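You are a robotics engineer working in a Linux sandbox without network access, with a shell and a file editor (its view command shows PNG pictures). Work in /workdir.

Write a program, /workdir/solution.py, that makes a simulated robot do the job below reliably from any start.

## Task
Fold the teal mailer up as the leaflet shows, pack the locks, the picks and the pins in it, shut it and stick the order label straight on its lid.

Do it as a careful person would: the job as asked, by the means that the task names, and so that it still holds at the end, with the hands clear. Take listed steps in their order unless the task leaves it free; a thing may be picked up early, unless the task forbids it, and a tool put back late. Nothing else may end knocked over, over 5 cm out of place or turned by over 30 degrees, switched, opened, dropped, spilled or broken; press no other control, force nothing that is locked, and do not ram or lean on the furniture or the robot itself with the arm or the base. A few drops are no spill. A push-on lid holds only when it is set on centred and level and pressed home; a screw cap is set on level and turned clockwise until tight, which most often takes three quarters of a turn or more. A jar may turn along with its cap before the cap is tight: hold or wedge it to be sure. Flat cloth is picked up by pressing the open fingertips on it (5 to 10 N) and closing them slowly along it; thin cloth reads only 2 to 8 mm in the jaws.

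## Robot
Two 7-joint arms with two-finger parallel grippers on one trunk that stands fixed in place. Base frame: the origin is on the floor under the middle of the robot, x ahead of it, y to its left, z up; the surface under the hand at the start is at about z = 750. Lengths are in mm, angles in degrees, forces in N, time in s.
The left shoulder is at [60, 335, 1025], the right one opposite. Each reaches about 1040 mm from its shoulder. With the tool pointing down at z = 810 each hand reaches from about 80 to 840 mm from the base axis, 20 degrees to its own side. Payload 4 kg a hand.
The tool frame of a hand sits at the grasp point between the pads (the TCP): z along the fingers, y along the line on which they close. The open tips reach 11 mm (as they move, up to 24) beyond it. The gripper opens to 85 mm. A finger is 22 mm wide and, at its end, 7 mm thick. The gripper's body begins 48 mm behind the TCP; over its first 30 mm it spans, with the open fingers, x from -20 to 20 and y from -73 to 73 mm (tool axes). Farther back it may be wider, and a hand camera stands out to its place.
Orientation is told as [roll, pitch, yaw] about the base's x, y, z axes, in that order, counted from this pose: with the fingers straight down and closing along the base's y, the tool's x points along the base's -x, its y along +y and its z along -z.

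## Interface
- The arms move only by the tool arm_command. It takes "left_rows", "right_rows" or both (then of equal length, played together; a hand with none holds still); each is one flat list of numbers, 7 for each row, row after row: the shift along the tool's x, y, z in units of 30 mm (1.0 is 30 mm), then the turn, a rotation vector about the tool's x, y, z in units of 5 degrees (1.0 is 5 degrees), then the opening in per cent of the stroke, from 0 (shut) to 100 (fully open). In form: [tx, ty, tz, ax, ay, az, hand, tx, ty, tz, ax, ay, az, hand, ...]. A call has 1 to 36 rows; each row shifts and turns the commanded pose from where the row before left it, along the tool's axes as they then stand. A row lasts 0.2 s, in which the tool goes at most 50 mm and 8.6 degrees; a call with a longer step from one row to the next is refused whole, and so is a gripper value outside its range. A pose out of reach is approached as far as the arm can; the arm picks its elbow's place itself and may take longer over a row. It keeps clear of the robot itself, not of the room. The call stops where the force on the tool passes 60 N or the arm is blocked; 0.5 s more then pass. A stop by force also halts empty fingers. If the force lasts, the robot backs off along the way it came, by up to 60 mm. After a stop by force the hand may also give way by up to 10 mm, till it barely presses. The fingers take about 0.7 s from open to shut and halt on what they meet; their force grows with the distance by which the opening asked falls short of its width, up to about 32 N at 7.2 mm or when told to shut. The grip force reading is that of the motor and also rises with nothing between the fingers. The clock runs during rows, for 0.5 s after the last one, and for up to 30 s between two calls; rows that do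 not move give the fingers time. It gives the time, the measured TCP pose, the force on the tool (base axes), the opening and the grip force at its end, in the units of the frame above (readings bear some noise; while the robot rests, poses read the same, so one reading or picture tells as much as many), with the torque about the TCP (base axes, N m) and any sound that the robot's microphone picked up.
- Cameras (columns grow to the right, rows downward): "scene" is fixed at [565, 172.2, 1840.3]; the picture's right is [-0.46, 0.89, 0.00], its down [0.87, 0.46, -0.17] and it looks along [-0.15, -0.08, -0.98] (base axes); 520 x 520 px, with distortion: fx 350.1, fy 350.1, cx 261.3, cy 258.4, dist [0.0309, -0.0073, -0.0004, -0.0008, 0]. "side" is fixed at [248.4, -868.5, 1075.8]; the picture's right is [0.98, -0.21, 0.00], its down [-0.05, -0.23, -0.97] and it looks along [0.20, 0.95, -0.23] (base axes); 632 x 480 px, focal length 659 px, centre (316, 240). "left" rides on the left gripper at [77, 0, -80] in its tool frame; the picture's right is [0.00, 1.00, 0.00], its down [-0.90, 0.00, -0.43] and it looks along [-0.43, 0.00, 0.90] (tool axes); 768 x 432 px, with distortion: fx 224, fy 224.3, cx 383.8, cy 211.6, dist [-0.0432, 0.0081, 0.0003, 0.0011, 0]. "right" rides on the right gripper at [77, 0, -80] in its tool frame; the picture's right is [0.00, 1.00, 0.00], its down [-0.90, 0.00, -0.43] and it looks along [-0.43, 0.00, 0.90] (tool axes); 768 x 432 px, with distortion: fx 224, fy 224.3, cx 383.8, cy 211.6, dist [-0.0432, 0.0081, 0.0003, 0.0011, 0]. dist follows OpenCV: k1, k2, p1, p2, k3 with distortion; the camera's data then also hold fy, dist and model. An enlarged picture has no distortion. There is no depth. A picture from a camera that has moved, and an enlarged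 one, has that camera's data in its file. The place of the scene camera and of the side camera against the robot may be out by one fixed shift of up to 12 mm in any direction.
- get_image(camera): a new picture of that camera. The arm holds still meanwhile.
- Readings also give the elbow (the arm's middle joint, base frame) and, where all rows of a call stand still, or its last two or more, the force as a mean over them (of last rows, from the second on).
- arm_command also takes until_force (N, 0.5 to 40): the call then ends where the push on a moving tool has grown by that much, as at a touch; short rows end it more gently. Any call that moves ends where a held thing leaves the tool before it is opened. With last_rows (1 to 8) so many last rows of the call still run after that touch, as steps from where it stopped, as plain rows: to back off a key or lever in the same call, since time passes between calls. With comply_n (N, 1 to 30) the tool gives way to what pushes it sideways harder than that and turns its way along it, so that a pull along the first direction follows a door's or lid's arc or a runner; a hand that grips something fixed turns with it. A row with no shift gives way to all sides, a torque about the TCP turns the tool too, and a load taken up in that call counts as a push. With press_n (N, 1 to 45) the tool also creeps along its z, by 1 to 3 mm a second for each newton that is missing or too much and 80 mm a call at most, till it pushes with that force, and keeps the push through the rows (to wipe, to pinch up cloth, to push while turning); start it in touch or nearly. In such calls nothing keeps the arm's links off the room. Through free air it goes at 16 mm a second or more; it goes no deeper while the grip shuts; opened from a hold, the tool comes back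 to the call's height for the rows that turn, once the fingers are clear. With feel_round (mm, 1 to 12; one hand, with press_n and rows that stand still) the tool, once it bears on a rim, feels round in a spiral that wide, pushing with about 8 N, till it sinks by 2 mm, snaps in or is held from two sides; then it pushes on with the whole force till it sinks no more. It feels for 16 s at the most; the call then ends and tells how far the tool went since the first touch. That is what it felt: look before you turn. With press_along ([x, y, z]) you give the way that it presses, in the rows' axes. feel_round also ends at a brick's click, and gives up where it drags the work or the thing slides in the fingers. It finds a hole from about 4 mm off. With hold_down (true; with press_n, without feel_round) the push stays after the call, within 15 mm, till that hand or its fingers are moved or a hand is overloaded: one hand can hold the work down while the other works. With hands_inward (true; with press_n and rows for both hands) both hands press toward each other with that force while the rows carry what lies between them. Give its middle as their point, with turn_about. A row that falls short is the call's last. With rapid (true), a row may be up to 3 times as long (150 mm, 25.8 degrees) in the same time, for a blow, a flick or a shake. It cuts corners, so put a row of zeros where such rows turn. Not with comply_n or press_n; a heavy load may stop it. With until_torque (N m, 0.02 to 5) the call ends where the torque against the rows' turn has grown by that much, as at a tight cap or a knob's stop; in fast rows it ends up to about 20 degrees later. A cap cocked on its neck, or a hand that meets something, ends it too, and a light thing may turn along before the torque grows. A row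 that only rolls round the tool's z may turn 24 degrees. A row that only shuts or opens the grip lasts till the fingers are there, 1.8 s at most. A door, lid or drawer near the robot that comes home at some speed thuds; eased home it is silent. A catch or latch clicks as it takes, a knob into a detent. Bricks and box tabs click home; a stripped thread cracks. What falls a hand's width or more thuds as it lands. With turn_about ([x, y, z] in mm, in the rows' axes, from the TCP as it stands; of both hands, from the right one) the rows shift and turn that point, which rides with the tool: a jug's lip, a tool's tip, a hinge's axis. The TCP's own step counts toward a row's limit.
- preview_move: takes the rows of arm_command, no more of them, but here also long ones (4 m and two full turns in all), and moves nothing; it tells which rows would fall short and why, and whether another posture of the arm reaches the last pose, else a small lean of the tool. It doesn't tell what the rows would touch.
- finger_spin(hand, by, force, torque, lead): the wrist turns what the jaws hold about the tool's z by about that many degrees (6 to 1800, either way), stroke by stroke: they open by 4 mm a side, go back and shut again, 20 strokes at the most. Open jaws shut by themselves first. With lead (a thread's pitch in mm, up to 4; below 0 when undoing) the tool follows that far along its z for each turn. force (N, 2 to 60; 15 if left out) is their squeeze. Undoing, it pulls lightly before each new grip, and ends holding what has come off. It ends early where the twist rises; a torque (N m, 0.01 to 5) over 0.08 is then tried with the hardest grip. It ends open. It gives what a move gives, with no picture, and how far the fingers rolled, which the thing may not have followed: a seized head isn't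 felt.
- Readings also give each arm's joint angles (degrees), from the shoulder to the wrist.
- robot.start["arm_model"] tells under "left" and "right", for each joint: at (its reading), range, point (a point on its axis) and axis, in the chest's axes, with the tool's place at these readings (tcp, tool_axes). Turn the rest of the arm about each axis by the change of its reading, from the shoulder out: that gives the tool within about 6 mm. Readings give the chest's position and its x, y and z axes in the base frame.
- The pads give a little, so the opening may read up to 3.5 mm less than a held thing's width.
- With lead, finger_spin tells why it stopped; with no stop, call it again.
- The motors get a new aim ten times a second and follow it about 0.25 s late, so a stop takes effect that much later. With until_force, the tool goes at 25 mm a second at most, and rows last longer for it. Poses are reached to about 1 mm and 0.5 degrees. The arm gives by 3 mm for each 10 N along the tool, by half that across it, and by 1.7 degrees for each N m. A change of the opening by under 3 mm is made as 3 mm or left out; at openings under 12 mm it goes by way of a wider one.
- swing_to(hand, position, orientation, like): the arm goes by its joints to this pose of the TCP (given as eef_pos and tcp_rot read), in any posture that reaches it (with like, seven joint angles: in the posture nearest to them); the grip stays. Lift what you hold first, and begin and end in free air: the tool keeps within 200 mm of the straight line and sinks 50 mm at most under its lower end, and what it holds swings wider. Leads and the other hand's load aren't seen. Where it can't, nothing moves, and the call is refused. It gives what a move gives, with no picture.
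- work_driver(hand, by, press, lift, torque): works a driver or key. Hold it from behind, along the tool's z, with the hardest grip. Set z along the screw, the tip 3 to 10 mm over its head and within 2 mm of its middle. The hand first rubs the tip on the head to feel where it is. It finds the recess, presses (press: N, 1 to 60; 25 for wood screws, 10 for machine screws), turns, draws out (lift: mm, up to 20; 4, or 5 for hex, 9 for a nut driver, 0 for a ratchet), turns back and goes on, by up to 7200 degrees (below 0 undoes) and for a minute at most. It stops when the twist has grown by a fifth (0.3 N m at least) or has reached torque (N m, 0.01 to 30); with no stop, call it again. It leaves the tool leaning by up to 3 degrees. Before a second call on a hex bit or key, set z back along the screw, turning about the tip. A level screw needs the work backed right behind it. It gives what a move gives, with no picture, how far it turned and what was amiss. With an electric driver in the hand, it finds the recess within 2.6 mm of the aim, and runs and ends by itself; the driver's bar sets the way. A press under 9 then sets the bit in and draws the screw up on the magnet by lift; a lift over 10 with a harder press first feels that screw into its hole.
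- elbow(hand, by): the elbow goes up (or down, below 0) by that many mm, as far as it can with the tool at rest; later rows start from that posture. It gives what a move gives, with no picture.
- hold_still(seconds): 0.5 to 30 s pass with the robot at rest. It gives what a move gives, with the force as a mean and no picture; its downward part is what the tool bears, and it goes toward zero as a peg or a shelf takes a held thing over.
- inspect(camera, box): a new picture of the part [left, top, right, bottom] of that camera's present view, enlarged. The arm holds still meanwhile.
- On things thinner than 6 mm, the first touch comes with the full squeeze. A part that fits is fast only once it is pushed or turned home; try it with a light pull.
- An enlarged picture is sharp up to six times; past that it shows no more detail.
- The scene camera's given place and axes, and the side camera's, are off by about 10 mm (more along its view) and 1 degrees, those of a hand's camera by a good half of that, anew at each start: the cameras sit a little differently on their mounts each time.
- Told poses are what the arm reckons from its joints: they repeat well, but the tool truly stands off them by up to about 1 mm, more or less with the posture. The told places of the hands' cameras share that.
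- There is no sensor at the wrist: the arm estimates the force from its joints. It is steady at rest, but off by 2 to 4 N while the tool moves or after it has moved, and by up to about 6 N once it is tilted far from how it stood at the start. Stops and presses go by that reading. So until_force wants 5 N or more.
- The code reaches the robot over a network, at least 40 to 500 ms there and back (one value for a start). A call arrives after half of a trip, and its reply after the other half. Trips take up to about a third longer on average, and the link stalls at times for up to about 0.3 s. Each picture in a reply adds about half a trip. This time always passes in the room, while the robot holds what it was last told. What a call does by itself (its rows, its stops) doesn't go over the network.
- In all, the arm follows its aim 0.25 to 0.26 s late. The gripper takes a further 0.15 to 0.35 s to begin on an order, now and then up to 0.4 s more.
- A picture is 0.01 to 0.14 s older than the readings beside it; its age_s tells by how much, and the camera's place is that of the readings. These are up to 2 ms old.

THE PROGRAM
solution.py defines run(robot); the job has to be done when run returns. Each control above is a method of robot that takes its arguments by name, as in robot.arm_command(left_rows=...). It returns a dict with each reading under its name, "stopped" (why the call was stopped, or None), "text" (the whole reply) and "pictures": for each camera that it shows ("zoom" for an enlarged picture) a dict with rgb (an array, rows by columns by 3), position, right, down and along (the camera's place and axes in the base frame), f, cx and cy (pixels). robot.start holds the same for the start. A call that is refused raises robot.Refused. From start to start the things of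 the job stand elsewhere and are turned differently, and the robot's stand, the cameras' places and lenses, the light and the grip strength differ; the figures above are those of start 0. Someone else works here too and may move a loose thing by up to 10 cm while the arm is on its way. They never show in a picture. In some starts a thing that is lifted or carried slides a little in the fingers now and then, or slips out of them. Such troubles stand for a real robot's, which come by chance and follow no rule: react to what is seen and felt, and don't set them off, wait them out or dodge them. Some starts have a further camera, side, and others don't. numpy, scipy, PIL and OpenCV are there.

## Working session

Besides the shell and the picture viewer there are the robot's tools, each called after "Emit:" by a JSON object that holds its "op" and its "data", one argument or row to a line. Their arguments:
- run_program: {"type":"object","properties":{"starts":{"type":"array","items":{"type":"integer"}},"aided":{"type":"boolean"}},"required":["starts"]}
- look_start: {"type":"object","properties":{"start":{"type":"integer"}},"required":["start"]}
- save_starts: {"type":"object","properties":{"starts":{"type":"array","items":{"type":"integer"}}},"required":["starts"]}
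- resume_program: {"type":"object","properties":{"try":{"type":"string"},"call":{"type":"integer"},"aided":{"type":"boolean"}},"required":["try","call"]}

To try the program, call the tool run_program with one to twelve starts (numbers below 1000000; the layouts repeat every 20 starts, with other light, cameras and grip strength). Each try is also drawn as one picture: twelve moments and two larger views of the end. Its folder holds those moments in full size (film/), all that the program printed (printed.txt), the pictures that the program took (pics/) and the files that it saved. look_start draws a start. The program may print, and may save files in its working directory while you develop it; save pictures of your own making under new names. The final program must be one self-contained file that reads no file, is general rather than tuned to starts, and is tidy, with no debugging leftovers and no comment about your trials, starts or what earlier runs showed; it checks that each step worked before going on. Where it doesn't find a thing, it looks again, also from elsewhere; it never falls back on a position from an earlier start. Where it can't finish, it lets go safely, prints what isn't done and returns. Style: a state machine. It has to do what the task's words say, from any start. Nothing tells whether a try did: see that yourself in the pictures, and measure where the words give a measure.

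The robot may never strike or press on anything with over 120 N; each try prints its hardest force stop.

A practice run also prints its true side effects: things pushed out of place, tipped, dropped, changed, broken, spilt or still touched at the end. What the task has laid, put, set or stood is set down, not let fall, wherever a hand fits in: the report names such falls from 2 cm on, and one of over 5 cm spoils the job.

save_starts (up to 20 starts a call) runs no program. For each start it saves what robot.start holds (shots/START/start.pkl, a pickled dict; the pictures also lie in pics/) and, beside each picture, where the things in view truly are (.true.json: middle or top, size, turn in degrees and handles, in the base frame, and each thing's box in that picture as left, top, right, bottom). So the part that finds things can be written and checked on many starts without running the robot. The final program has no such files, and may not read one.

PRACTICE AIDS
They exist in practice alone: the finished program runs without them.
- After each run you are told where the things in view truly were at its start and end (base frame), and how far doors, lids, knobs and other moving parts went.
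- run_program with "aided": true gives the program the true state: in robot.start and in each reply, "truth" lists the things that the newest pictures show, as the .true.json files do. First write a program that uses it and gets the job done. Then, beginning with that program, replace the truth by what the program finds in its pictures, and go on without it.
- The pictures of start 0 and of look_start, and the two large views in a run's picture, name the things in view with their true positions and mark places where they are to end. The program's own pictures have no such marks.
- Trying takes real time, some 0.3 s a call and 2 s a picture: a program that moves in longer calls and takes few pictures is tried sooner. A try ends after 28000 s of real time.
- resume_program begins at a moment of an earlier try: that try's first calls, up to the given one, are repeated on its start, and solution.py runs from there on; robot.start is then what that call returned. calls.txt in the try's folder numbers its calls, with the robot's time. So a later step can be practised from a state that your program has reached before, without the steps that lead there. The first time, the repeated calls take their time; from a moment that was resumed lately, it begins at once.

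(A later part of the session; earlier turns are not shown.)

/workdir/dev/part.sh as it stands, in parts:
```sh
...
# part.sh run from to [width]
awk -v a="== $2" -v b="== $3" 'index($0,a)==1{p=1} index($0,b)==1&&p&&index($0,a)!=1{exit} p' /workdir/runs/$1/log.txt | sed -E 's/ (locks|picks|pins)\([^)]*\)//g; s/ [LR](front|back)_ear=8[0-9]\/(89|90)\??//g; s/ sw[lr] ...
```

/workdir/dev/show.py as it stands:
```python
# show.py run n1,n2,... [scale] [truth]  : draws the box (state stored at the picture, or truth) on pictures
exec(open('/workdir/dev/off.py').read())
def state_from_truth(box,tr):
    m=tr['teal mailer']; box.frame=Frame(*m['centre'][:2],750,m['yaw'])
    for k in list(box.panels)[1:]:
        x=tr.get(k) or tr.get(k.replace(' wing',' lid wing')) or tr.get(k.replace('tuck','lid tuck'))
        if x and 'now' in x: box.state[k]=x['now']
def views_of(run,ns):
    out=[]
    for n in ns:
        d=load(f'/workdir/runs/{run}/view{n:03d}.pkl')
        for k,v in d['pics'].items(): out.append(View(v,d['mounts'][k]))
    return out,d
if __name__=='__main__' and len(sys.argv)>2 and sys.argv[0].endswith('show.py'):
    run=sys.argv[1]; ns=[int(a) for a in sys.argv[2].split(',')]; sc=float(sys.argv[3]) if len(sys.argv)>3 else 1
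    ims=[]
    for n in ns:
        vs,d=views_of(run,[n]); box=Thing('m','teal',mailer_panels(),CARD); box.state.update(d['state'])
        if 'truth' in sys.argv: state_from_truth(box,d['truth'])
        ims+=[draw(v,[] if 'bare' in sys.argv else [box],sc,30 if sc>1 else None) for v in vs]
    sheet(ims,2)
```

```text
truly, parts that move: teal mailer right front ear turns from 90 (shut) to 0 (open) degrees: -0 at the start, -59.3 to 152 on the way, 89.4 at the end; teal mailer right outer wall turns from 90 (shut) to 0 (open) degrees: -0 at the start, -0 to 90.4 on the way, 89.5 at the end; teal mailer front wall turns from 90 (shut) to 0 (open) degrees: 0 at the start, -0.1 to 155.1 on the way, 89.3 at the end; teal mailer right wall top turns from 90 (shut) to 0 (open) degrees: -0 at the start, -3.1 to 94.6 on the way, 92 at the end; teal mailer right inner wall turns from 90 (shut) to 0 (open) degrees: -0 at the start, -0 to 108.3 on the way, 87.3 at the end; teal mailer right back ear turns from 90 (shut) to 0 (open) degrees: 0 at the start, -1.4 to 153.9 on the way, 89.4 at the end; teal mailer left inner wall turns from 90 (shut) to 0 (open) degrees: -0 at the start, -1.7 to 108.3 on the way, 84.3 at the end; teal mailer left front ear turns from 90 (shut) to 0 (open) degrees: -0 at the start, -59.3 to 151.3 on the way, 89.4 at the end
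Setback in 'find the label': the label is not in sight
Setback in 'pack the locks': injected
Setback in 'pack the locks': injected
Setback in 'pack the pins': the pins are not seen in the box
Setback in 'pack the pins': the pins do not stay in place
Setback in 'pack the pins': the pins do not stay in place
Setback in 'pack the pins': the pins are not in sight
Not done: pack the pins, crease the tuck, crease the wings, shut the lid, fetch the label, lay the label, press the label down

start 13: the program ran to its end; ended at 837 s after 353 calls; force stops 0; side effects: none; picture: runs/084_start13/film.png
truly, at the start (base frame, mm): teal mailer middle [528.0, 44.0, 751.0], turned -114.0 degrees; locks middle [555.0, 316.0, 767.0], turned 171.0 degrees; teal mailer inside top [532.0, 42.0, 753.0], turned -114.0 degrees; picks middle [585.0, 453.0, 767.0], turned 173.0 degrees; pins middle [570.0, 384.0, 767.0], turned 164.0 degrees; order label middle [540.0, -350.0, 825.0], turned -90.0 degrees; teal mailer right outer wall middle [480.0, -62.0, 751.0], turned to -0.0 degrees (shut 90.0, open 0.0); teal mailer right front ear middle [413.0, -22.0, 751.0], turned to -0.0 degrees (shut 90.0, open 0.0); teal mailer right wall top middle [468.0, -90.0, 751.0], turned to -0.0 degrees (shut 90.0, open 0.0); teal mailer right inner wall middle [455.0, -118.0, 751.0], turned to -0.0 degrees (shut 90.0, open 0.0); teal mailer right back ear middle [555.0, -86.0, 751.0], turned to 0.0 degrees (shut 90.0, open 0.0); teal mailer front wall middle [456.0, 76.0, 751.0], turned to 0.0 degrees (shut 90.0, open 0.0); teal mailer back wall middle [600.0, 11.0, 751.0], turned to -0.0 degrees (shut 90.0, open 0.0); teal mailer right lid wing middle [631.0, -109.0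, 751.0], turned to 0.0 degrees (shut 90.0, open 0.0); teal mailer left front ear middle [501.0, 173.0, 751.0], turned to -0.0 degrees (shut 90.0, open 0.0); teal mailer lid middle [671.0, -20.0, 751.0], turned to -0.0 degrees (shut 90.0, open 0.0)
truly, at the end (base frame, mm): teal mailer middle [483.0, 25.0, 751.0], turned -97.0 degrees; locks middle [491.0, 72.0, 761.0], turned 172.0 degrees; teal mailer inside top [487.0, 24.0, 753.0], turned -97.0 degrees; picks middle [480.0, -17.0, 761.0], turned -7.0 degrees; pins middle [489.0, 28.0, 761.0], turned -8.0 degrees; order label middle [485.0, 5.0, 806.0], turned -95.0 degrees; teal mailer right wall top middle [472.0, -60.0, 807.0], turned to 81.9 degrees (shut 90.0, open 0.0); teal mailer left wall top middle [493.0, 109.0, 806.0], turned to 94.7 degrees (shut 90.0, open 0.0); teal mailer right outer wall middle [472.0, -63.0, 779.0], turned to 89.5 degrees (shut 90.0, open 0.0); teal mailer left front ear middle [464.0, 113.0, 778.0], turned to 89.4 degrees (shut 90.0, open 0.0); teal mailer right front ear middle [443.0, -56.0, 778.0], turned to 89.4 degrees (shut 90.0, open 0.0); teal mailer right inner wall middle [473.0, -56.0, 781.0], turned to 97.3 degrees (shut 90.0, open 0.0); teal mailer right lid wing middle [475.0, -47.0, 785.0], turned to 103.3 degrees (shut 90.0, open 0.0); teal mailer left outer wall middle [493.0, 113.0, 779.0], turned to 89.5 degrees (shut 90.0, open 0.0); teal mailer right back ear middle [501.0, -63.0, 777.0], turned to 89.5 degrees (shut 90.0, open 0.0); teal mailer left lid wing middle [493.0, 100.0, 784.0], turned to 92.9 degrees (shut 90.0, open 0.0)
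truly, parts that move: teal mailer right outer wall turns from 90 (shut) to 0 (open) degrees: -0 at the start, -0 to 90 on the way, 89.5 at the end; teal mailer right front ear turns from 90 (shut) to 0 (open) degrees: -0 at the start, -61.2 to 152.3 on the way, 89.4 at the end; teal mailer right wall top turns from 90 (shut) to 0 (open) degrees: -0 at the start, -0.8 to 89 on the way, 81.9 at the end; teal mailer right inner wall turns from 90 (shut) to 0 (open) degrees: -0 at the start, -0 to 110.1 on the way, 97.3 at the end; teal mailer right back ear turns from 90 (shut) to 0 (open) degrees: 0 at the start, 0 to 159.7 on the way, 89.5 at the end; teal mailer front wall turns from 90 (shut) to 0 (open) degrees: 0 at the start, -0.1 to 155.7 on the way, 89.3 at the end; teal mailer back wall turns from 90 (shut) to 0 (open) degrees: -0 at the start, -0 to 132.2 on the way, 91.2 at the end; teal mailer right lid wing turns from 90 (shut) to 0 (open) degrees: 0 at the start, -1.2 to 172 on the way, 103.3 at the end
Setback in 'pack the locks': injected
Setback in 'pack the locks': injected
The mailer is folded, packed, shut and labelled.

start 14: the program ran to its end; ended at 781 s after 352 calls; force stops 0; side effects: none; picture: runs/084_start14/film.png
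truly, at the start (base frame, mm): teal mailer middle [404.0, 34.0, 751.0], turned -76.0 degrees; locks middle [521.0, 345.0, 767.0], turned -95.0 degrees; teal mailer inside top [408.0, 35.0, 753.0], turned -76.0 degrees; picks middle [382.0, 365.0, 767.0], turned -93.0 degrees; pins middle [451.0, 355.0, 767.0], turned -102.0 degrees; order label middle [439.0, -307.0, 825.0], turned -91.0 degrees; teal mailer front wall middle [328.0, 14.0, 751.0], turned to 0.0 degrees (shut 90.0, open 0.0); goods board middle [451.0, 355.0, 754.0], turned -98.0 degrees; teal mailer right front ear middle [356.0, -89.0, 751.0], turned to -0.0 degrees (shut 90.0, open 0.0); teal mailer right outer wall middle [433.0, -79.0, 751.0], turned to -0.0 degrees (shut 90.0, open 0.0); teal mailer right wall top middle [441.0, -109.0, 751.0], turned to -0.0 degrees (shut 90.0, open 0.0); teal mailer back wall middle [481.0, 53.0, 751.0], turned to -0.0 degrees (shut 90.0, open 0.0); teal mailer right back ear middle [506.0, -51.0, 751.0], turned to 0.0 degrees (shut 90.0, open 0.0); teal mailer right inner wall middle [448.0, -138.0, 751.0], turned to -0.0 degrees (shut 90.0, open 0.0); teal mailer left front ear middle [302.0, 118.0, 751.0], turned to -0.0 degrees (shut 90.0, open 0.0); teal mailer left outer wall middle [375.0, 146.0, 751.0], turned to -0.0 degrees (shut 90.0, open 0.0)
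truly, at the end (base frame, mm): teal mailer middle [419.0, 67.0, 751.0], turned -91.0 degrees; locks middle [415.0, 116.0, 761.0], turned 180.0 degrees; teal mailer inside top [423.0, 67.0, 753.0], turned -91.0 degrees; picks middle [414.0, 27.0, 761.0], turned 179.0 degrees; pins middle [419.0, 72.0, 761.0], turned 179.0 degrees; order label middle [420.0, 47.0, 806.0], turned -89.0 degrees; teal mailer right wall top middle [418.0, -18.0, 806.0], turned to 92.1 degrees (shut 90.0, open 0.0); teal mailer left wall top middle [420.0, 152.0, 806.0], turned to 94.1 degrees (shut 90.0, open 0.0); teal mailer right front ear middle [388.0, -18.0, 778.0], turned to 89.4 degrees (shut 90.0, open 0.0); teal mailer left front ear middle [390.0, 152.0, 778.0], turned to 89.4 degrees (shut 90.0, open 0.0); teal mailer right outer wall middle [417.0, -22.0, 779.0], turned to 89.5 degrees (shut 90.0, open 0.0); teal mailer left outer wall middle [420.0, 155.0, 779.0], turned to 89.5 degrees (shut 90.0, open 0.0); teal mailer right inner wall middle [418.0, -15.0, 780.0], turned to 87.1 degrees (shut 90.0, open 0.0); teal mailer left lid wing middle [421.0, 143.0, 784.0], turned to 91.1 degrees (shut 90.0, open 0.0); teal mailer right lid wing middle [419.0, -6.0, 785.0], turned to 103.3 degrees (shut 90.0, open 0.0); teal mailer left inner wall middle [420.0, 148.0, 779.0], turned to 85.1 degrees (shut 90.0, open 0.0)
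truly, parts that move: teal mailer front wall turns from 90 (shut) to 0 (open) degrees: 0 at the start, 0 to 154 on the way, 89.3 at the end; teal mailer right front ear turns from 90 (shut) to 0 (open) degrees: -0 at the start, -55.5 to 153.1 on the way, 89.4 at the end; teal mailer right outer wall turns from 90 (shut) to 0 (open) degrees: -0 at the start, -0 to 90.5 on the way, 89.5 at the end; teal mailer right wall top turns from 90 (shut) to 0 (open) degrees: -0 at the start, -0 to 95 on the way, 92.1 at the end; teal mailer back wall turns from 90 (shut) to 0 (open) degrees: -0 at the start, -0 to 138.5 on the way, 91.2 at the end; teal mailer right back ear turns from 90 (shut) to 0 (open) degrees: 0 at the start, -1.2 to 158.9 on the way, 89.4 at the end; teal mailer right inner wall turns from 90 (shut) to 0 (open) degrees: -0 at the start, -3.2 to 109.9 on the way, 87.1 at the end; teal mailer left front ear turns from 90 (shut) to 0 (open) degrees: -0 at the start, -55.5 to 151.6 on the way, 89.4 at the end
Setback in 'pack the locks': injected
Setback in 'pack the locks': injected
The mailer is folded, packed, shut and labelled.

start 15: the program ran to its end; ended at 823 s after 333 calls; force stops 0; side effects: none; picture: runs/084_start15/film.png
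truly, at the start (base frame, mm): teal mailer middle [507.0, 7.0, 751.0], turned -74.0 degrees; locks middle [505.0, 486.0, 767.0], turned 42.0 degrees; teal mailer inside top [511.0, 9.0, 753.0], turned -74.0 degrees; picks middle [593.0, 378.0, 767.0], turned 44.0 degrees; pins middle [549.0, 432.0, 767.0], turned 35.0 degrees; order label middle [544.0, -310.0, 825.0], turned -91.0 degrees; teal mailer right wall top middle [549.0, -133.0, 751.0], turned to -0.0 degrees (shut 90.0, open 0.0); teal mailer right outer wall middle [540.0, -104.0, 751.0], turned to -0.0 degrees (shut 90.0, open 0.0); teal mailer right inner wall middle [557.0, -162.0, 751.0], turned to -0.0 degrees (shut 90.0, open 0.0); teal mailer right front ear middle [463.0, -117.0, 751.0], turned to -0.0 degrees (shut 90.0, open 0.0); teal mailer right back ear middle [612.0, -74.0, 751.0], turned to 0.0 degrees (shut 90.0, open 0.0); teal mailer front wall middle [431.0, -15.0, 751.0], turned to 0.0 degrees (shut 90.0, open 0.0); label feeder middle [594.0, -310.0, 787.0], turned -91.0 degrees; teal mailer back wall middle [583.0, 30.0, 751.0], turned to -0.0 degrees (shut 90.0, open 0.0); teal mailer right lid wing middle [685.0, -41.0, 751.0], turned to 0.0 degrees (shut 90.0, open 0.0); goods board middle [549.0, 432.0, 754.0], turned 39.0 degrees
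truly, at the end (base frame, mm): teal mailer middle [490.0, 64.0, 751.0], turned -92.0 degrees; locks middle [494.0, 115.0, 761.0], turned 178.0 degrees; teal mailer inside top [494.0, 64.0, 753.0], turned -92.0 degrees; picks middle [490.0, 24.0, 761.0], turned 178.0 degrees; pins middle [494.0, 69.0, 761.0], turned 178.0 degrees; order label middle [490.0, 43.0, 806.0], turned -91.0 degrees; teal mailer right wall top middle [487.0, -21.0, 806.0], turned to 91.9 degrees (shut 90.0, open 0.0); teal mailer left wall top middle [493.0, 150.0, 806.0], turned to 93.8 degrees (shut 90.0, open 0.0); teal mailer left front ear middle [464.0, 150.0, 778.0], turned to 89.4 degrees (shut 90.0, open 0.0); teal mailer right front ear middle [458.0, -20.0, 778.0], turned to 89.4 degrees (shut 90.0, open 0.0); teal mailer right outer wall middle [487.0, -24.0, 779.0], turned to 89.5 degrees (shut 90.0, open 0.0); teal mailer left outer wall middle [493.0, 153.0, 779.0], turned to 89.5 degrees (shut 90.0, open 0.0); teal mailer left lid wing middle [494.0, 141.0, 784.0], turned to 91.3 degrees (shut 90.0, open 0.0); teal mailer right inner wall middle [488.0, -17.0, 780.0], turned to 87.3 degrees (shut 90.0, open 0.0); teal mailer left inner wall middle [493.0, 146.0, 779.0], turned to 85.4 degrees (shut 90.0, open 0.0); teal mailer right lid wing middle [489.0, -8.0, 785.0], turned to 103.3 degrees (shut 90.0, open 0.0)
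truly, parts that move: teal mailer right wall top turns from 90 (shut) to 0 (open) degrees: -0 at the start, -1.3 to 94.9 on the way, 91.9 at the end; teal mailer right outer wall turns from 90 (shut) to 0 (open) degrees: -0 at the start, -0 to 90.4 on the way, 89.5 at the end; teal mailer right inner wall turns from 90 (shut) to 0 (open) degrees: -0 at the start, -0 to 109.8 on the way, 87.3 at the end; teal mailer right front ear turns from 90 (shut) to 0 (open) degrees: -0 at the start, -51 to 151.6 on the way, 89.4 at the end; teal mailer right back ear turns from 90 (shut) to 0 (open) degrees: 0 at the start, -0.7 to 152.2 on the way, 89.4 at the end; teal mailer front wall turns from 90 (shut) to 0 (open) degrees: 0 at the start, 0 to 152.7 on the way, 89.3 at the end; teal mailer back wall turns from 90 (shut) to 0 (open) degrees: -0 at the start, -0 to 134.7 on the way, 91.2 at the end; teal mailer right lid wing turns from 90 (shut) to 0 (open) degrees: 0 at the start, -0.7 to 172 on the way, 103.3 at the end
The mailer is folded, packed, shut and labelled.

start 16: the program ran to its end; ended at 857 s after 332 calls; force stops 0; side effects: none; picture: runs/084_start16/film.png
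truly, at the start (base frame, mm): teal mailer middle [431.0, -147.0, 751.0], turned -55.0 degrees; locks middle [390.0, 174.0, 767.0], turned 108.0 degrees; teal mailer inside top [435.0, -145.0, 753.0], turned -55.0 degrees; picks middle [525.0, 212.0, 767.0], turned 110.0 degrees; pins middle [457.0, 193.0, 767.0], turned 101.0 degrees; order label middle [442.0, -449.0, 825.0], turned -90.0 degrees; goods board middle [457.0, 193.0, 754.0], turned 105.0 degrees; label cassette middle [670.0, 220.0, 774.0], turned -90.0 degrees; teal mailer left lid wing middle [503.0, 23.0, 751.0], turned to 0.0 degrees (shut 90.0, open 0.0); pencil middle [690.0, 147.0, 753.0], turned -90.0 degrees; pencil middle [690.0, 123.0, 753.0], turned -90.0 degrees; pencil middle [690.0, 99.0, 753.0], turned -90.0 degrees; pencil middle [690.0, 75.0, 753.0], turned -90.0 degrees; teal mailer left back ear middle [432.0, -15.0, 751.0], turned to 0.0 degrees (shut 90.0, open 0.0); teal mailer tuck flap middle [619.0, -14.0, 751.0], turned to -0.0 degrees (shut 90.0, open 0.0); teal mailer lid middle [559.0, -57.0, 751.0], turned to -0.0 degrees (shut 90.0, open 0.0)
truly, at the end (base frame, mm): teal mailer middle [416.0, -77.0, 751.0], turned -93.0 degrees; locks middle [423.0, -27.0, 761.0], turned -3.0 degrees; teal mailer inside top [420.0, -77.0, 753.0], turned -93.0 degrees; picks middle [414.0, -117.0, 761.0], turned -3.0 degrees; pins middle [421.0, -71.0, 761.0], turned -3.0 degrees; order label middle [416.0, -96.0, 806.0], turned -91.0 degrees; teal mailer right wall top middle [412.0, -162.0, 807.0], turned to 85.7 degrees (shut 90.0, open 0.0); teal mailer left wall top middle [420.0, 8.0, 806.0], turned to 94.2 degrees (shut 90.0, open 0.0); teal mailer right outer wall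 middle [412.0, -165.0, 779.0], turned to 89.5 degrees (shut 90.0, open 0.0); teal mailer right front ear middle [382.0, -160.0, 778.0], turned to 89.4 degrees (shut 90.0, open 0.0); teal mailer left front ear middle [391.0, 10.0, 778.0], turned to 89.4 degrees (shut 90.0, open 0.0); teal mailer right inner wall middle [412.0, -158.0, 780.0], turned to 93.5 degrees (shut 90.0, open 0.0); teal mailer right lid wing middle [413.0, -149.0, 785.0], turned to 103.3 degrees (shut 90.0, open 0.0); teal mailer left outer wall middle [420.0, 12.0, 779.0], turned to 89.5 degrees (shut 90.0, open 0.0); teal mailer left lid wing middle [421.0, -1.0, 784.0], turned to 92.1 degrees (shut 90.0, open 0.0); teal mailer left inner wall middle [420.0, 5.0, 779.0], turned to 85.1 degrees (shut 90.0, open 0.0)
truly, parts that move: teal mailer left lid wing turns from 90 (shut) to 0 (open) degrees: 0 at the start, -0.5 to 172 on the way, 92.1 at the end; teal mailer left back ear turns from 90 (shut) to 0 (open) degrees: 0 at the start, -0.3 to 154 on the way, 89.5 at the end; teal mailer tuck flap turns from 90 (shut) to 0 (open) degrees: -0 at the start, -0 to 143 on the way, 88 at the end; teal mailer lid turns from 90 (shut) to 0 (open) degrees: -0 at the start, -73.6 to 95.9 on the way, 91.5 at the end; teal mailer right front ear turns from 90 (shut) to 0 (open) degrees: -0 at the start, -56.1 to 150.8 on the way, 89.4 at the end; teal mailer right wall top turns from 90 (shut) to 0 (open) degrees: -0 at the start, -0.9 to 91 on the way, 85.7 at the end; teal mailer right outer wall turns from 90 (shut) to 0 (open) degrees: -0 at the start, -0 to 90 on the way, 89.5 at the end; teal mailer right inner wall turns from 90 (shut) to 0 (open) degrees: -0 at the start, -0 to 110 on the way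, 93.5 at the end
The mailer is folded, packed, shut and labelled.

start 19: the program ran to its end; ended at 593 s after 274 calls; force stops 0; side effects: order locks was dropped, not set down; locks was let fall 8 cm into its place; picture: runs/084_start19/film.png
truly, at the start (base frame, mm): teal mailer middle [444.0, 104.0, 751.0], turned -87.0 degrees; locks middle [397.0, 364.0, 767.0], turned 178.0 degrees; teal mailer inside top [448.0, 104.0, 753.0], turned -87.0 degrees; picks middle [409.0, 504.0, 767.0], turned 180.0 degrees; pins middle [403.0, 434.0, 767.0], turned 171.0 degrees; order label middle [414.0, -251.0, 825.0], turned -90.0 degrees; teal mailer right front ear middle [373.0, -8.0, 751.0], turned to -0.0 degrees (shut 90.0, open 0.0); teal mailer front wall middle [366.0, 99.0, 751.0], turned to 0.0 degrees (shut 90.0, open 0.0); teal mailer right outer wall middle [451.0, -12.0, 751.0], turned to -0.0 degrees (shut 90.0, open 0.0); teal mailer right wall top middle [453.0, -43.0, 751.0], turned to -0.0 degrees (shut 90.0, open 0.0); teal mailer right inner wall middle [455.0, -73.0, 751.0], turned to -0.0 degrees (shut 90.0, open 0.0); teal mailer right back ear middle [528.0, 1.0, 751.0], turned to 0.0 degrees (shut 90.0, open 0.0); parcel middle [642.0, 620.0, 785.0], turned -90.0 degrees; teal mailer back wall middle [523.0, 109.0, 751.0], turned to -0.0 degrees (shut 90.0, open 0.0); teal mailer left front ear middle [361.0, 206.0, 751.0], turned to -0.0 degrees (shut 90.0, open 0.0); goods board middle [403.0, 434.0, 754.0], turned 175.0 degrees
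truly, at the end (base frame, mm): teal mailer middle [426.0, 113.0, 751.0], turned -78.0 degrees; locks middle [430.0, 251.0, 758.0], turned -173.0 degrees; teal mailer inside top [430.0, 114.0, 753.0], turned -78.0 degrees; picks middle [409.0, 504.0, 767.0], turned 180.0 degrees; pins middle [403.0, 434.0, 767.0], turned 171.0 degrees; order label middle [414.0, -251.0, 825.0], turned -90.0 degrees; teal mailer left lid wing middle [481.0, 224.0, 850.0], turned to -1.2 degrees (shut 90.0, open 0.0); teal mailer left wall top middle [408.0, 197.0, 806.0], turned to 94.2 degrees (shut 90.0, open 0.0); teal mailer left back ear middle [436.0, 203.0, 778.0], turned to 89.4 degrees (shut 90.0, open 0.0); teal mailer left outer wall middle [407.0, 200.0, 779.0], turned to 89.5 degrees (shut 90.0, open 0.0); teal mailer left inner wall middle [408.0, 193.0, 779.0], turned to 85.1 degrees (shut 90.0, open 0.0); teal mailer left front ear middle [379.0, 190.0, 778.0], turned to 89.4 degrees (shut 90.0, open 0.0); teal mailer lid middle [500.0, 129.0, 850.0], turned to -30.1 degrees (shut 90.0, open 0.0); teal mailer back wall middle [476.0, 124.0, 779.0], turned to 90.0 degrees (shut 90.0, open 0.0); teal mailer right wall top middle [444.0, 30.0, 806.0], turned to 92.4 degrees (shut 90.0, open 0.0); teal mailer tuck flap middle [537.0, 137.0, 913.0], turned to 0.0 degrees (shut 90.0, open 0.0)
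truly, parts that move: teal mailer right front ear turns from 90 (shut) to 0 (open) degrees: -0 at the start, -58.8 to 151.9 on the way, 89.4 at the end; teal mailer front wall turns from 90 (shut) to 0 (open) degrees: 0 at the start, 0 to 154.9 on the way, 89.3 at the end; teal mailer right outer wall turns from 90 (shut) to 0 (open) degrees: -0 at the start, -0 to 90.5 on the way, 89.5 at the end; teal mailer right wall top turns from 90 (shut) to 0 (open) degrees: -0 at the start, -3.4 to 95 on the way, 92.4 at the end; teal mailer right inner wall turns from 90 (shut) to 0 (open) degrees: -0 at the start, -0 to 109.4 on the way, 86.9 at the end; teal mailer right back ear turns from 90 (shut) to 0 (open) degrees: 0 at the start, -1.3 to 154.5 on the way, 89.4 at the end; teal mailer back wall turns from 90 (shut) to 0 (open) degrees: -0 at the start, -0 to 137.1 on the way, 90 at the end; teal mailer left front ear turns from 90 (shut) to 0 (open) degrees: -0 at the start, -58.8 to 151.6 on the way, 89.4 at the end
Setback in 'pack the locks': injected
Setback in 'pack the locks': injected
Setback in 'pack the locks': stopped in row 4 (left hand): the held thing left the tool; the commanded pose is now the measured one
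Setback in 'pack the locks': the fingers find no room beside the locks
Not done: pack the locks, pack the picks, pack the pins, crease the tuck, crease the wings, shut the lid, fetch the label, lay the label, press the label down

start 118: the program ran to its end; ended at 803 s after 356 calls; force stops 0; side effects: none; picture: runs/084_start118/film.png
truly, at the start (base frame, mm): teal mailer middle [354.0, -87.0, 751.0], turned -83.0 degrees; locks middle [486.0, 220.0, 767.0], turned -88.0 degrees; teal mailer inside top [358.0, -87.0, 753.0], turned -83.0 degrees; picks middle [346.0, 223.0, 767.0], turned -86.0 degrees; pins middle [416.0, 222.0, 767.0], turned -95.0 degrees; order label middle [403.0, -459.0, 825.0], turned -90.0 degrees; goods board middle [416.0, 222.0, 754.0], turned -91.0 degrees; label cassette middle [620.0, 220.0, 774.0], turned -90.0 degrees; parcel middle [592.0, 420.0, 785.0], turned -90.0 degrees; teal mailer right wall top middle [372.0, -233.0, 751.0], turned to -0.0 degrees (shut 90.0, open 0.0); teal mailer right outer wall middle [369.0, -202.0, 751.0], turned to -0.0 degrees (shut 90.0, open 0.0); teal mailer right back ear middle [444.0, -184.0, 751.0], turned to 0.0 degrees (shut 90.0, open 0.0); teal mailer right inner wall middle [376.0, -263.0, 751.0], turned to -0.0 degrees (shut 90.0, open 0.0); pencil middle [640.0, 147.0, 753.0], turned -90.0 degrees; pencil middle [640.0, 123.0, 753.0], turned -90.0 degrees; postal scale tare key middle [695.0, 352.0, 776.0], slid to -0.0 (shut 0.0, open 3.0)
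truly, at the end (base frame, mm): teal mailer middle [414.0, -85.0, 751.0], turned -92.0 degrees; locks middle [417.0, -36.0, 761.0], turned 178.0 degrees; teal mailer inside top [418.0, -86.0, 753.0], turned -92.0 degrees; picks middle [414.0, -126.0, 761.0], turned 177.0 degrees; pins middle [418.0, -81.0, 761.0], turned 179.0 degrees; order label middle [416.0, -106.0, 806.0], turned -92.0 degrees; teal mailer right wall top middle [411.0, -171.0, 806.0], turned to 92.2 degrees (shut 90.0, open 0.0); teal mailer left wall top middle [418.0, 0.0, 806.0], turned to 94.2 degrees (shut 90.0, open 0.0); teal mailer left front ear middle [388.0, 1.0, 778.0], turned to 89.4 degrees (shut 90.0, open 0.0); teal mailer right front ear middle [382.0, -169.0, 778.0], turned to 89.4 degrees (shut 90.0, open 0.0); teal mailer right outer wall middle [411.0, -174.0, 779.0], turned to 89.5 degrees (shut 90.0, open 0.0); teal mailer left outer wall middle [418.0, 3.0, 779.0], turned to 89.5 degrees (shut 90.0, open 0.0); teal mailer right inner wall middle [411.0, -167.0, 780.0], turned to 87.1 degrees (shut 90.0, open 0.0); teal mailer left lid wing middle [418.0, -9.0, 784.0], turned to 90.7 degrees (shut 90.0, open 0.0); teal mailer right lid wing middle [412.0, -158.0, 785.0], turned to 103.3 degrees (shut 90.0, open 0.0); teal mailer left inner wall middle [417.0, -4.0, 779.0], turned to 85.0 degrees (shut 90.0, open 0.0)
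truly, parts that move: teal mailer right wall top turns from 90 (shut) to 0 (open) degrees: -0 at the start, -0 to 96.8 on the way, 92.2 at the end; teal mailer right outer wall turns from 90 (shut) to 0 (open) degrees: -0 at the start, -0 to 90.1 on the way, 89.5 at the end; teal mailer right back ear turns from 90 (shut) to 0 (open) degrees: 0 at the start, -1.3 to 152.6 on the way, 89.4 at the end; teal mailer right inner wall turns from 90 (shut) to 0 (open) degrees: -0 at the start, -2 to 108.2 on the way, 87.1 at the end; postal scale tare key slides from 0 (shut) to 3 (open) mm: -0 at the start, -0 to -0 on the way, -0 at the end; teal mailer right front ear turns from 90 (shut) to 0 (open) degrees: -0 at the start, -57.8 to 151.5 on the way, 89.4 at the end; teal mailer right lid wing turns from 90 (shut) to 0 (open) degrees: 0 at the start, -0.1 to 172 on the way, 103.3 at the end; teal mailer back wall turns from 90 (shut) to 0 (open) degrees: -0 at the start, -0 to 136.1 on the way, 91.2 at the end
Setback in 'pack the locks': injected
Setback in 'pack the locks': injected
The mailer is folded, packed, shut and labelled.
```

```bash
cd /workdir; part(){ awk -v a="== $2" 'index($0,a)==1{p=1} p' runs/$1/log.txt | sed -E 's/ sw[lr]=-?[0-9]+//g; s/ !head pan[^]]*\]//' | grep -vE ' elbow \| *$' | cut -c1-210; }; echo 11; part 084_start11 "pack the locks" | tail -n +12 | head -50; echo 19; part 084_start19 "pack the locks" | tail -n +12 | head -45
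```

```text
11
  SEEN mailer 0.78 0.4s err(-0.3,-1.2;0.6) Ltop=90/95 Linner=90/84 Rtop=90/84 Rinner=90/95
== pack the locks #217 t=534 try 2 real=1636
#218 spot l[-341 75 230] | 
  SEEN locks 1.00 0.1s [-0.   0.8 -0.1] 0.7
#220 take l[-341 167 80] | 
#222 take l[-279 116 79] | 
  SEEN locks 0.99 0.1s [-0.3  0.4 -1. ] 0.5
#224 take l[-303 134 21] | 
#225 take l[-303 134 16] op57.6/6N | 
#226 put_down l[-184 0 22] op57.6/5N | locks(-184,-0,22;2,t0)
#227 put_down l[-184 0 7] op57.6/6N | locks(-184,-0,8;2,t0)
#228 put_down l[-185 -0 82] | 
#229 spot l[-341 74 229] | 
  SEEN locks 0.35 0.1s [-17.1 -13.3  -9. ] 88.2
#231 spot l[-149 50 260] | 
  SEEN locks 1.00 0.1s [-0.1  3.8 -9. ] 0.6
#233 take l[-184 54 80] | 
#235 take l[-183 -26 80] | 
  SEEN locks 0.97 0.1s [-0.1  0.7 -1.3] 0.2
#237 take l[-183 0 10] | locks(-140,69,8;-0,t0)
#238 take l[-183 0 7] | 
SETBACK the fingers do not hold the locks
#240 free_hands l[-182 1 77] | 
#241 free_hands r[166 -34 151] | 
#242 observe l[-163 -44 150] r[166 -35 151] | 
  SEEN mailer 0.77 0.4s err(-0.1,-1.3;0.5) Ltop=90/95 Linner=90/84 Rtop=90/84 Rinner=90/95
== pack the locks #244 t=578 try 3 real=1706
#245 spot l[-340 76 230] | 
  SEEN locks 0.78 0.1s [ 4.  -0.9 -8.5] 1.3
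#247 take l[-142 121 79] | box(24,-25,7;10) tilt6 lid=-31
#249 take l[-144 40 80] | box(67,-62,5;33) tilt4
  SEEN locks 0.92 0.1s [ 0.3 -0.5 -1.2] -0.2
#251 take l[-140 70 10] | box(65,-45,50;29) tilt72 lid=-24
#252 take l[-140 70 8] op35.7/6N | 
#253 pack l[-159 0 51] op35.7/6N | locks(-159,1,51;-89,t0)
#254 pack l[-47 4 90] op35.7/6N | locks(-46,4,90;-90,t18)
#255 pack l[-46 5 18] F(0 -1 5) op35.7/6N | box(60,-40,53;29) tilt82 lid=-9 locks(-46,5,19;-90,t16)
#256 pack l[-39 4 101] op41.7/0N | Lwing=-1 box(76,-48,134;29) tilt95 locks(-74,37,8;-115,t0)
#257 pack l[-23 25 125] | box(11,-100,-695;24) tilt92 !heard: thud
  SEEN locks 0.36 0.1s [ 26.8 -10.8  -2.7] -89.4
SETBACK the locks are not seen in the box
#259 free_hands wait | box(10,-98,-697;24) tilt90
#260 free_hands l[-22 25 196] | 
#261 free_hands r[166 -35 151] | 
time 610.7 real=1772
19
  SEEN mailer 0.74 0.3s err(0.3,-0.5;-0.0) Ltop=90/95 Linner=90/85
== pack the locks #232 t=523 try 2 real=1710
#233 spot l[-340 25 228] | 
  SEEN locks 1.00 0.0s [ 1.   1.1 -0. ] -0.4
#236 take l[-240 37 77] | 
#238 take l[-242 -43 78] | 
  SEEN locks 0.99 0.1s [ 0.7 -0.1  0.4] -0.4
#240 take l[-243 -13 19] | 
#241 take l[-243 -13 14] op57.5/7N | 
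#242 put_down l[-185 -0 19] op57.5/8N | locks(-185,-0,19;-0,t0)
#243 put_down l[-185 1 11] F(-0 -1 14) op58.9/12N | locks(-185,1,15;-0,t9)
#244 put_down l[-185 -0 80] | 
#245 spot l[-341 24 227] | 
  SEEN locks 0.47 0.1s [-16.1 -44.   -2.8] 89.3
  SEEN locks 0.15 0.1s [-18.3  -0.5  -3.1] 0.4
#247 spot l[-150 -6 258] | 
  SEEN locks 0.95 0.1s [-0.1  0.  -3.1] -3.0
#249 take l[-188 50 78] | 
#251 take l[-183 -30 78] | 
  SEEN locks 0.73 0.1s [ 0.4  0.4 -1.9] -0.0
#253 take l[-185 -0 16] | 
#254 take l[-185 -0 13] op36.1/5N | 
#255 pack l[-160 -0 49] op36.1/5N | locks(-160,-0,49;-90,t11)
#256 pack l[-51 2 88] | locks(-116,22,8;-72,t0) !stopped in row 4 (left hand): the held thing left the tool; the commanded pose is now the measured one
SETBACK stopped in row 4 (left hand): the held thing left the tool; the commanded pose is now the measured one
#258 put_down l[-185 -0 29] | 
#259 put_down l[-185 -0 15] | 
#260 put_down l[-185 0 88] | 
#261 free_hands r[166 -40 151] | 
#262 observe l[-165 -40 150] r[165 -40 150] | 
  SEEN mailer 0.75 0.3s err(0.4,-0.6;-0.0) Ltop=90/95 Linner=90/85
== pack the locks #264 t=576 try 3 real=1807
#265 spot l[-341 25 231] | 
  SEEN locks 0.15 0.1s [  2.7 -13.   -9. ] -86.9
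  SEEN locks 1.00 0.1s [-3.  -4.1 -8.7] -0.4
#267 take l[-168 7 80] | 
#269 take l[-92 33 80] | 
  SEEN locks 0.83 0.1s [ 0.2  0.5 -1.2] -0.3
#271 take l[-113 25 20] F(2 0 16) op59.1/3N | Lwing=-3 box(-16,6,9;10) tilt5 lid=-34 locks(-130,20,8;-83,t0)
SETBACK the fingers find no room beside the locks
#273 free_hands l[-113 24 99] | box(8,16,1;12) lid=-30
#274 free_hands r[165 -40 150] | 
time 592.8 real=1839
```

```bash
cd /workdir; part(){ awk -v a="== $2" 'index($0,a)==1{p=1} p' runs/$1/log.txt | sed -E 's/ sw[lr]=-?[0-9]+//g; s/ !head pan[^]]*\]//' | grep -vE ' elbow \| *$' | cut -c1-170; }; part 084_start12 "pack the pins" | head -50; grep -B3 -A8 "SETBACK the label is not" runs/084_start12/log.txt | cut -c1-150
```

```text
== pack the pins #268 t=589 try 0 real=1766
#269 spot l[-339 82 228] | 
  SEEN pins 0.87 0.1s [ 1.8  0.3 -0.3] -0.3
#271 take l[-329 103 79] | 
#273 take l[-290 33 80] | 
  SEEN pins 0.78 0.1s [-0.6 -0.7 -3.5] -0.5
#275 take l[-303 61 21] | 
#276 take l[-303 61 18] op32.0/6N | 
#277 pack l[-160 -0 49] op32.0/6N | pins(-160,-1,48;-90,t1)
#278 pack l[-5 2 90] op32.0/6N | pins(-5,2,89;-90,t1)
#279 pack l[-5 2 13] op32.0/5N | pins(-5,2,12;-90,t1)
#280 pack l[-6 2 99] | 
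#281 pack l[-3 24 125] | 
  SEEN pins 0.54 0.1s [-0.7  0.9 -0.3] -0.3
SETBACK the pins are not seen in the box
#284 free_hands l[-5 23 195] | 
#285 free_hands r[163 -39 150] | 
#286 observe l[-165 -42 150] r[164 -39 150] | 
  SEEN mailer 0.78 0.3s err(1.7,-1.2;0.0) Ltop=90/95 Linner=90/84
== pack the pins #288 t=624 try 1 real=1831
#289 spot l[-339 80 229] | 
  SEEN pins 0.46 0.0s [-261.7 -223.7   -6. ] -1.4
  SEEN pins 0.57 0.0s [-264.  -240.8   -6. ] -0.9
#291 take l[-298 262 79] | 
#293 take l[-218 262 79] | 
  SEEN pins 0.34 0.1s [-285.3 -230.4  -14.8] -1.3
#295 spot l[-339 80 229] | 
  SEEN pins 0.51 0.0s [-267.7 -223.8   -6. ] -1.4
  SEEN pins 0.57 0.0s [-262.2 -242.6   -6. ] -0.5
#297 take l[-298 261 79] | 
#299 take l[-219 262 79] | 
  SEEN pins 0.39 0.1s [-285.  -230.6  -15. ] -1.2
#301 spot l[-339 80 229] | 
  SEEN pins 0.48 0.0s [-266.5 -224.8   -6. ] -1.1
  SEEN pins 0.57 0.0s [-262.1 -242.2   -6. ] -0.5
#303 take l[-298 261 80] | 
#305 take l[-218 262 81] | 
  SEEN pins 0.34 0.1s [-285.1 -230.4  -15.3] -1.3
#307 spot l[-339 81 229] | 
  SEEN pins 0.45 0.0s [-262.1 -223.1   -6. ] -1.5
  SEEN pins 0.56 0.0s [-263.1 -241.7   -6. ] -0.7
SETBACK the pins do not stay in place
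#310 free_hands l[-339 81 228] | 
#311 free_hands r[164 -39 150] | 
#312 observe l[-165 -44 150] r[164 -38 150] | 
  SEEN mailer 0.77 0.4s err(2.0,-2.0;0.0) Ltop=90/95 Linner=90/84
== pack the pins #314 t=660 try 2 real=1892
#315 spot l[-338 80 229] | 
  SEEN pins 0.51 0.0s [-267.  -224.2   -6. ] -1.2
  SEEN pins 0.57 0.0s [-266.6 -237.3   -6. ] -1.6
#14 locate_label r[378 153 150] | 
#16 locate_label r[500 197 151] | 
  SEEN label 0.40 0.0s [ 1.4 -0.4 -0.9] 0.4
SETBACK the label is not in sight
#19 free_hands l[-173 -41 178] | 
#20 free_hands r[499 198 151] | 
== find the label #20 t=38 try 1 real=76
#21 locate_label r[377 153 176] | 
#23 locate_label r[499 198 176] | 
  SEEN label 0.46 0.0s [ 1.1 -0.9 -0.5] 0.5
== square the blank up #24 t=43 try 0 real=89
#25 observe l[-142 -93 151] r[169 18 150] | 
```

```bash
cd /workdir; ls runs/084_start12/view0[12]* runs/084_start12/view2[89]*; python3 dev/show.py 084_start12 15,17,283,290 1.0 bare; cat dev/off.py | head -40
```

```text
runs/084_start12/view012.pkl
runs/084_start12/view013.pkl
runs/084_start12/view015.pkl
runs/084_start12/view017.pkl
runs/084_start12/view022.pkl
runs/084_start12/view024.pkl
runs/084_start12/view026.pkl
runs/084_start12/view027.pkl
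runs/084_start12/view282.pkl
runs/084_start12/view287.pkl
runs/084_start12/view288.pkl
runs/084_start12/view290.pkl
runs/084_start12/view292.pkl
runs/084_start12/view294.pkl
runs/084_start12/view296.pkl
runs/084_start12/view298.pkl
import glob,pickle,sys,time
src=''.join(open(f).read() for f in sorted(glob.glob('/workdir/src/[a-z]_*.py')))
exec(compile(src,'sol','exec'))
np.set_printoptions(precision=1,suppress=True,linewidth=200)
def load(path):
    d=pickle.load(open(path,'rb'))
    for v in d['pics'].values(): v['rgb']=cv2.imdecode(v['rgb'],1)
    return d
def draw(view,things,scale=1,crop=None):
    im=cv2.resize(view.rgb.astype(np.uint8),None,fx=scale,fy=scale,interpolation=cv2.INTER_CUBIC)
    allp=[]
    for t in things:
        k,p,n=t.silhouette(view)
        if not len(k): continue
        px=view.project(t.place(t.state,k,p)); tg,good=view.edges(t.colour,px,n,2); allp.append(px)
        for q,g in zip(px,good): cv2.circle(im,tuple(np.round(((q+.5)*scale-.5)*8).astype(int).tolist()),8 if scale<2 else 12,(0,255,0) if g else (255,0,0),-1,cv2.LINE_AA,3)
    if crop and allp:
        a=np.concatenate(allp); lo=np.maximum(a.min(0)-crop,0)*scale; hi=(a.max(0)+crop)*scale
        im=im[int(lo[1]):int(hi[1]),int(lo[0]):int(hi[0])]
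    return im
def sheet(ims,nc=2,path='/tmp/a.png'):
    h=max(i.shape[0] for i in ims); w=max(i.shape[1] for i in ims); S=np.zeros((h*((len(ims)+nc-1)//nc),w*nc,3),np.uint8)
    for k,i in enumerate(ims): S[k//nc*h:k//nc*h+i.shape[0],k%nc*w:k%nc*w+i.shape[1]]=i
    cv2.imwrite(path,S[...,::-1])Traceback (most recent call last):
  File "/workdir/dev/show.py", line 18, in <module>
    vs,d=views_of(run,[n]); box=Thing('m','teal',mailer_panels(),CARD); box.state.update(d['state'])
         ~~~~~~~~^^^^^^^^^
  File "/workdir/dev/show.py", line 11, in views_of
    d=load(f'/workdir/runs/{run}/view{n:03d}.pkl')
  File "<string>", line 6, in load
FileNotFoundError: [Errno 2] No such file or directory: '/workdir/runs/084_start12/view283.pkl'
```

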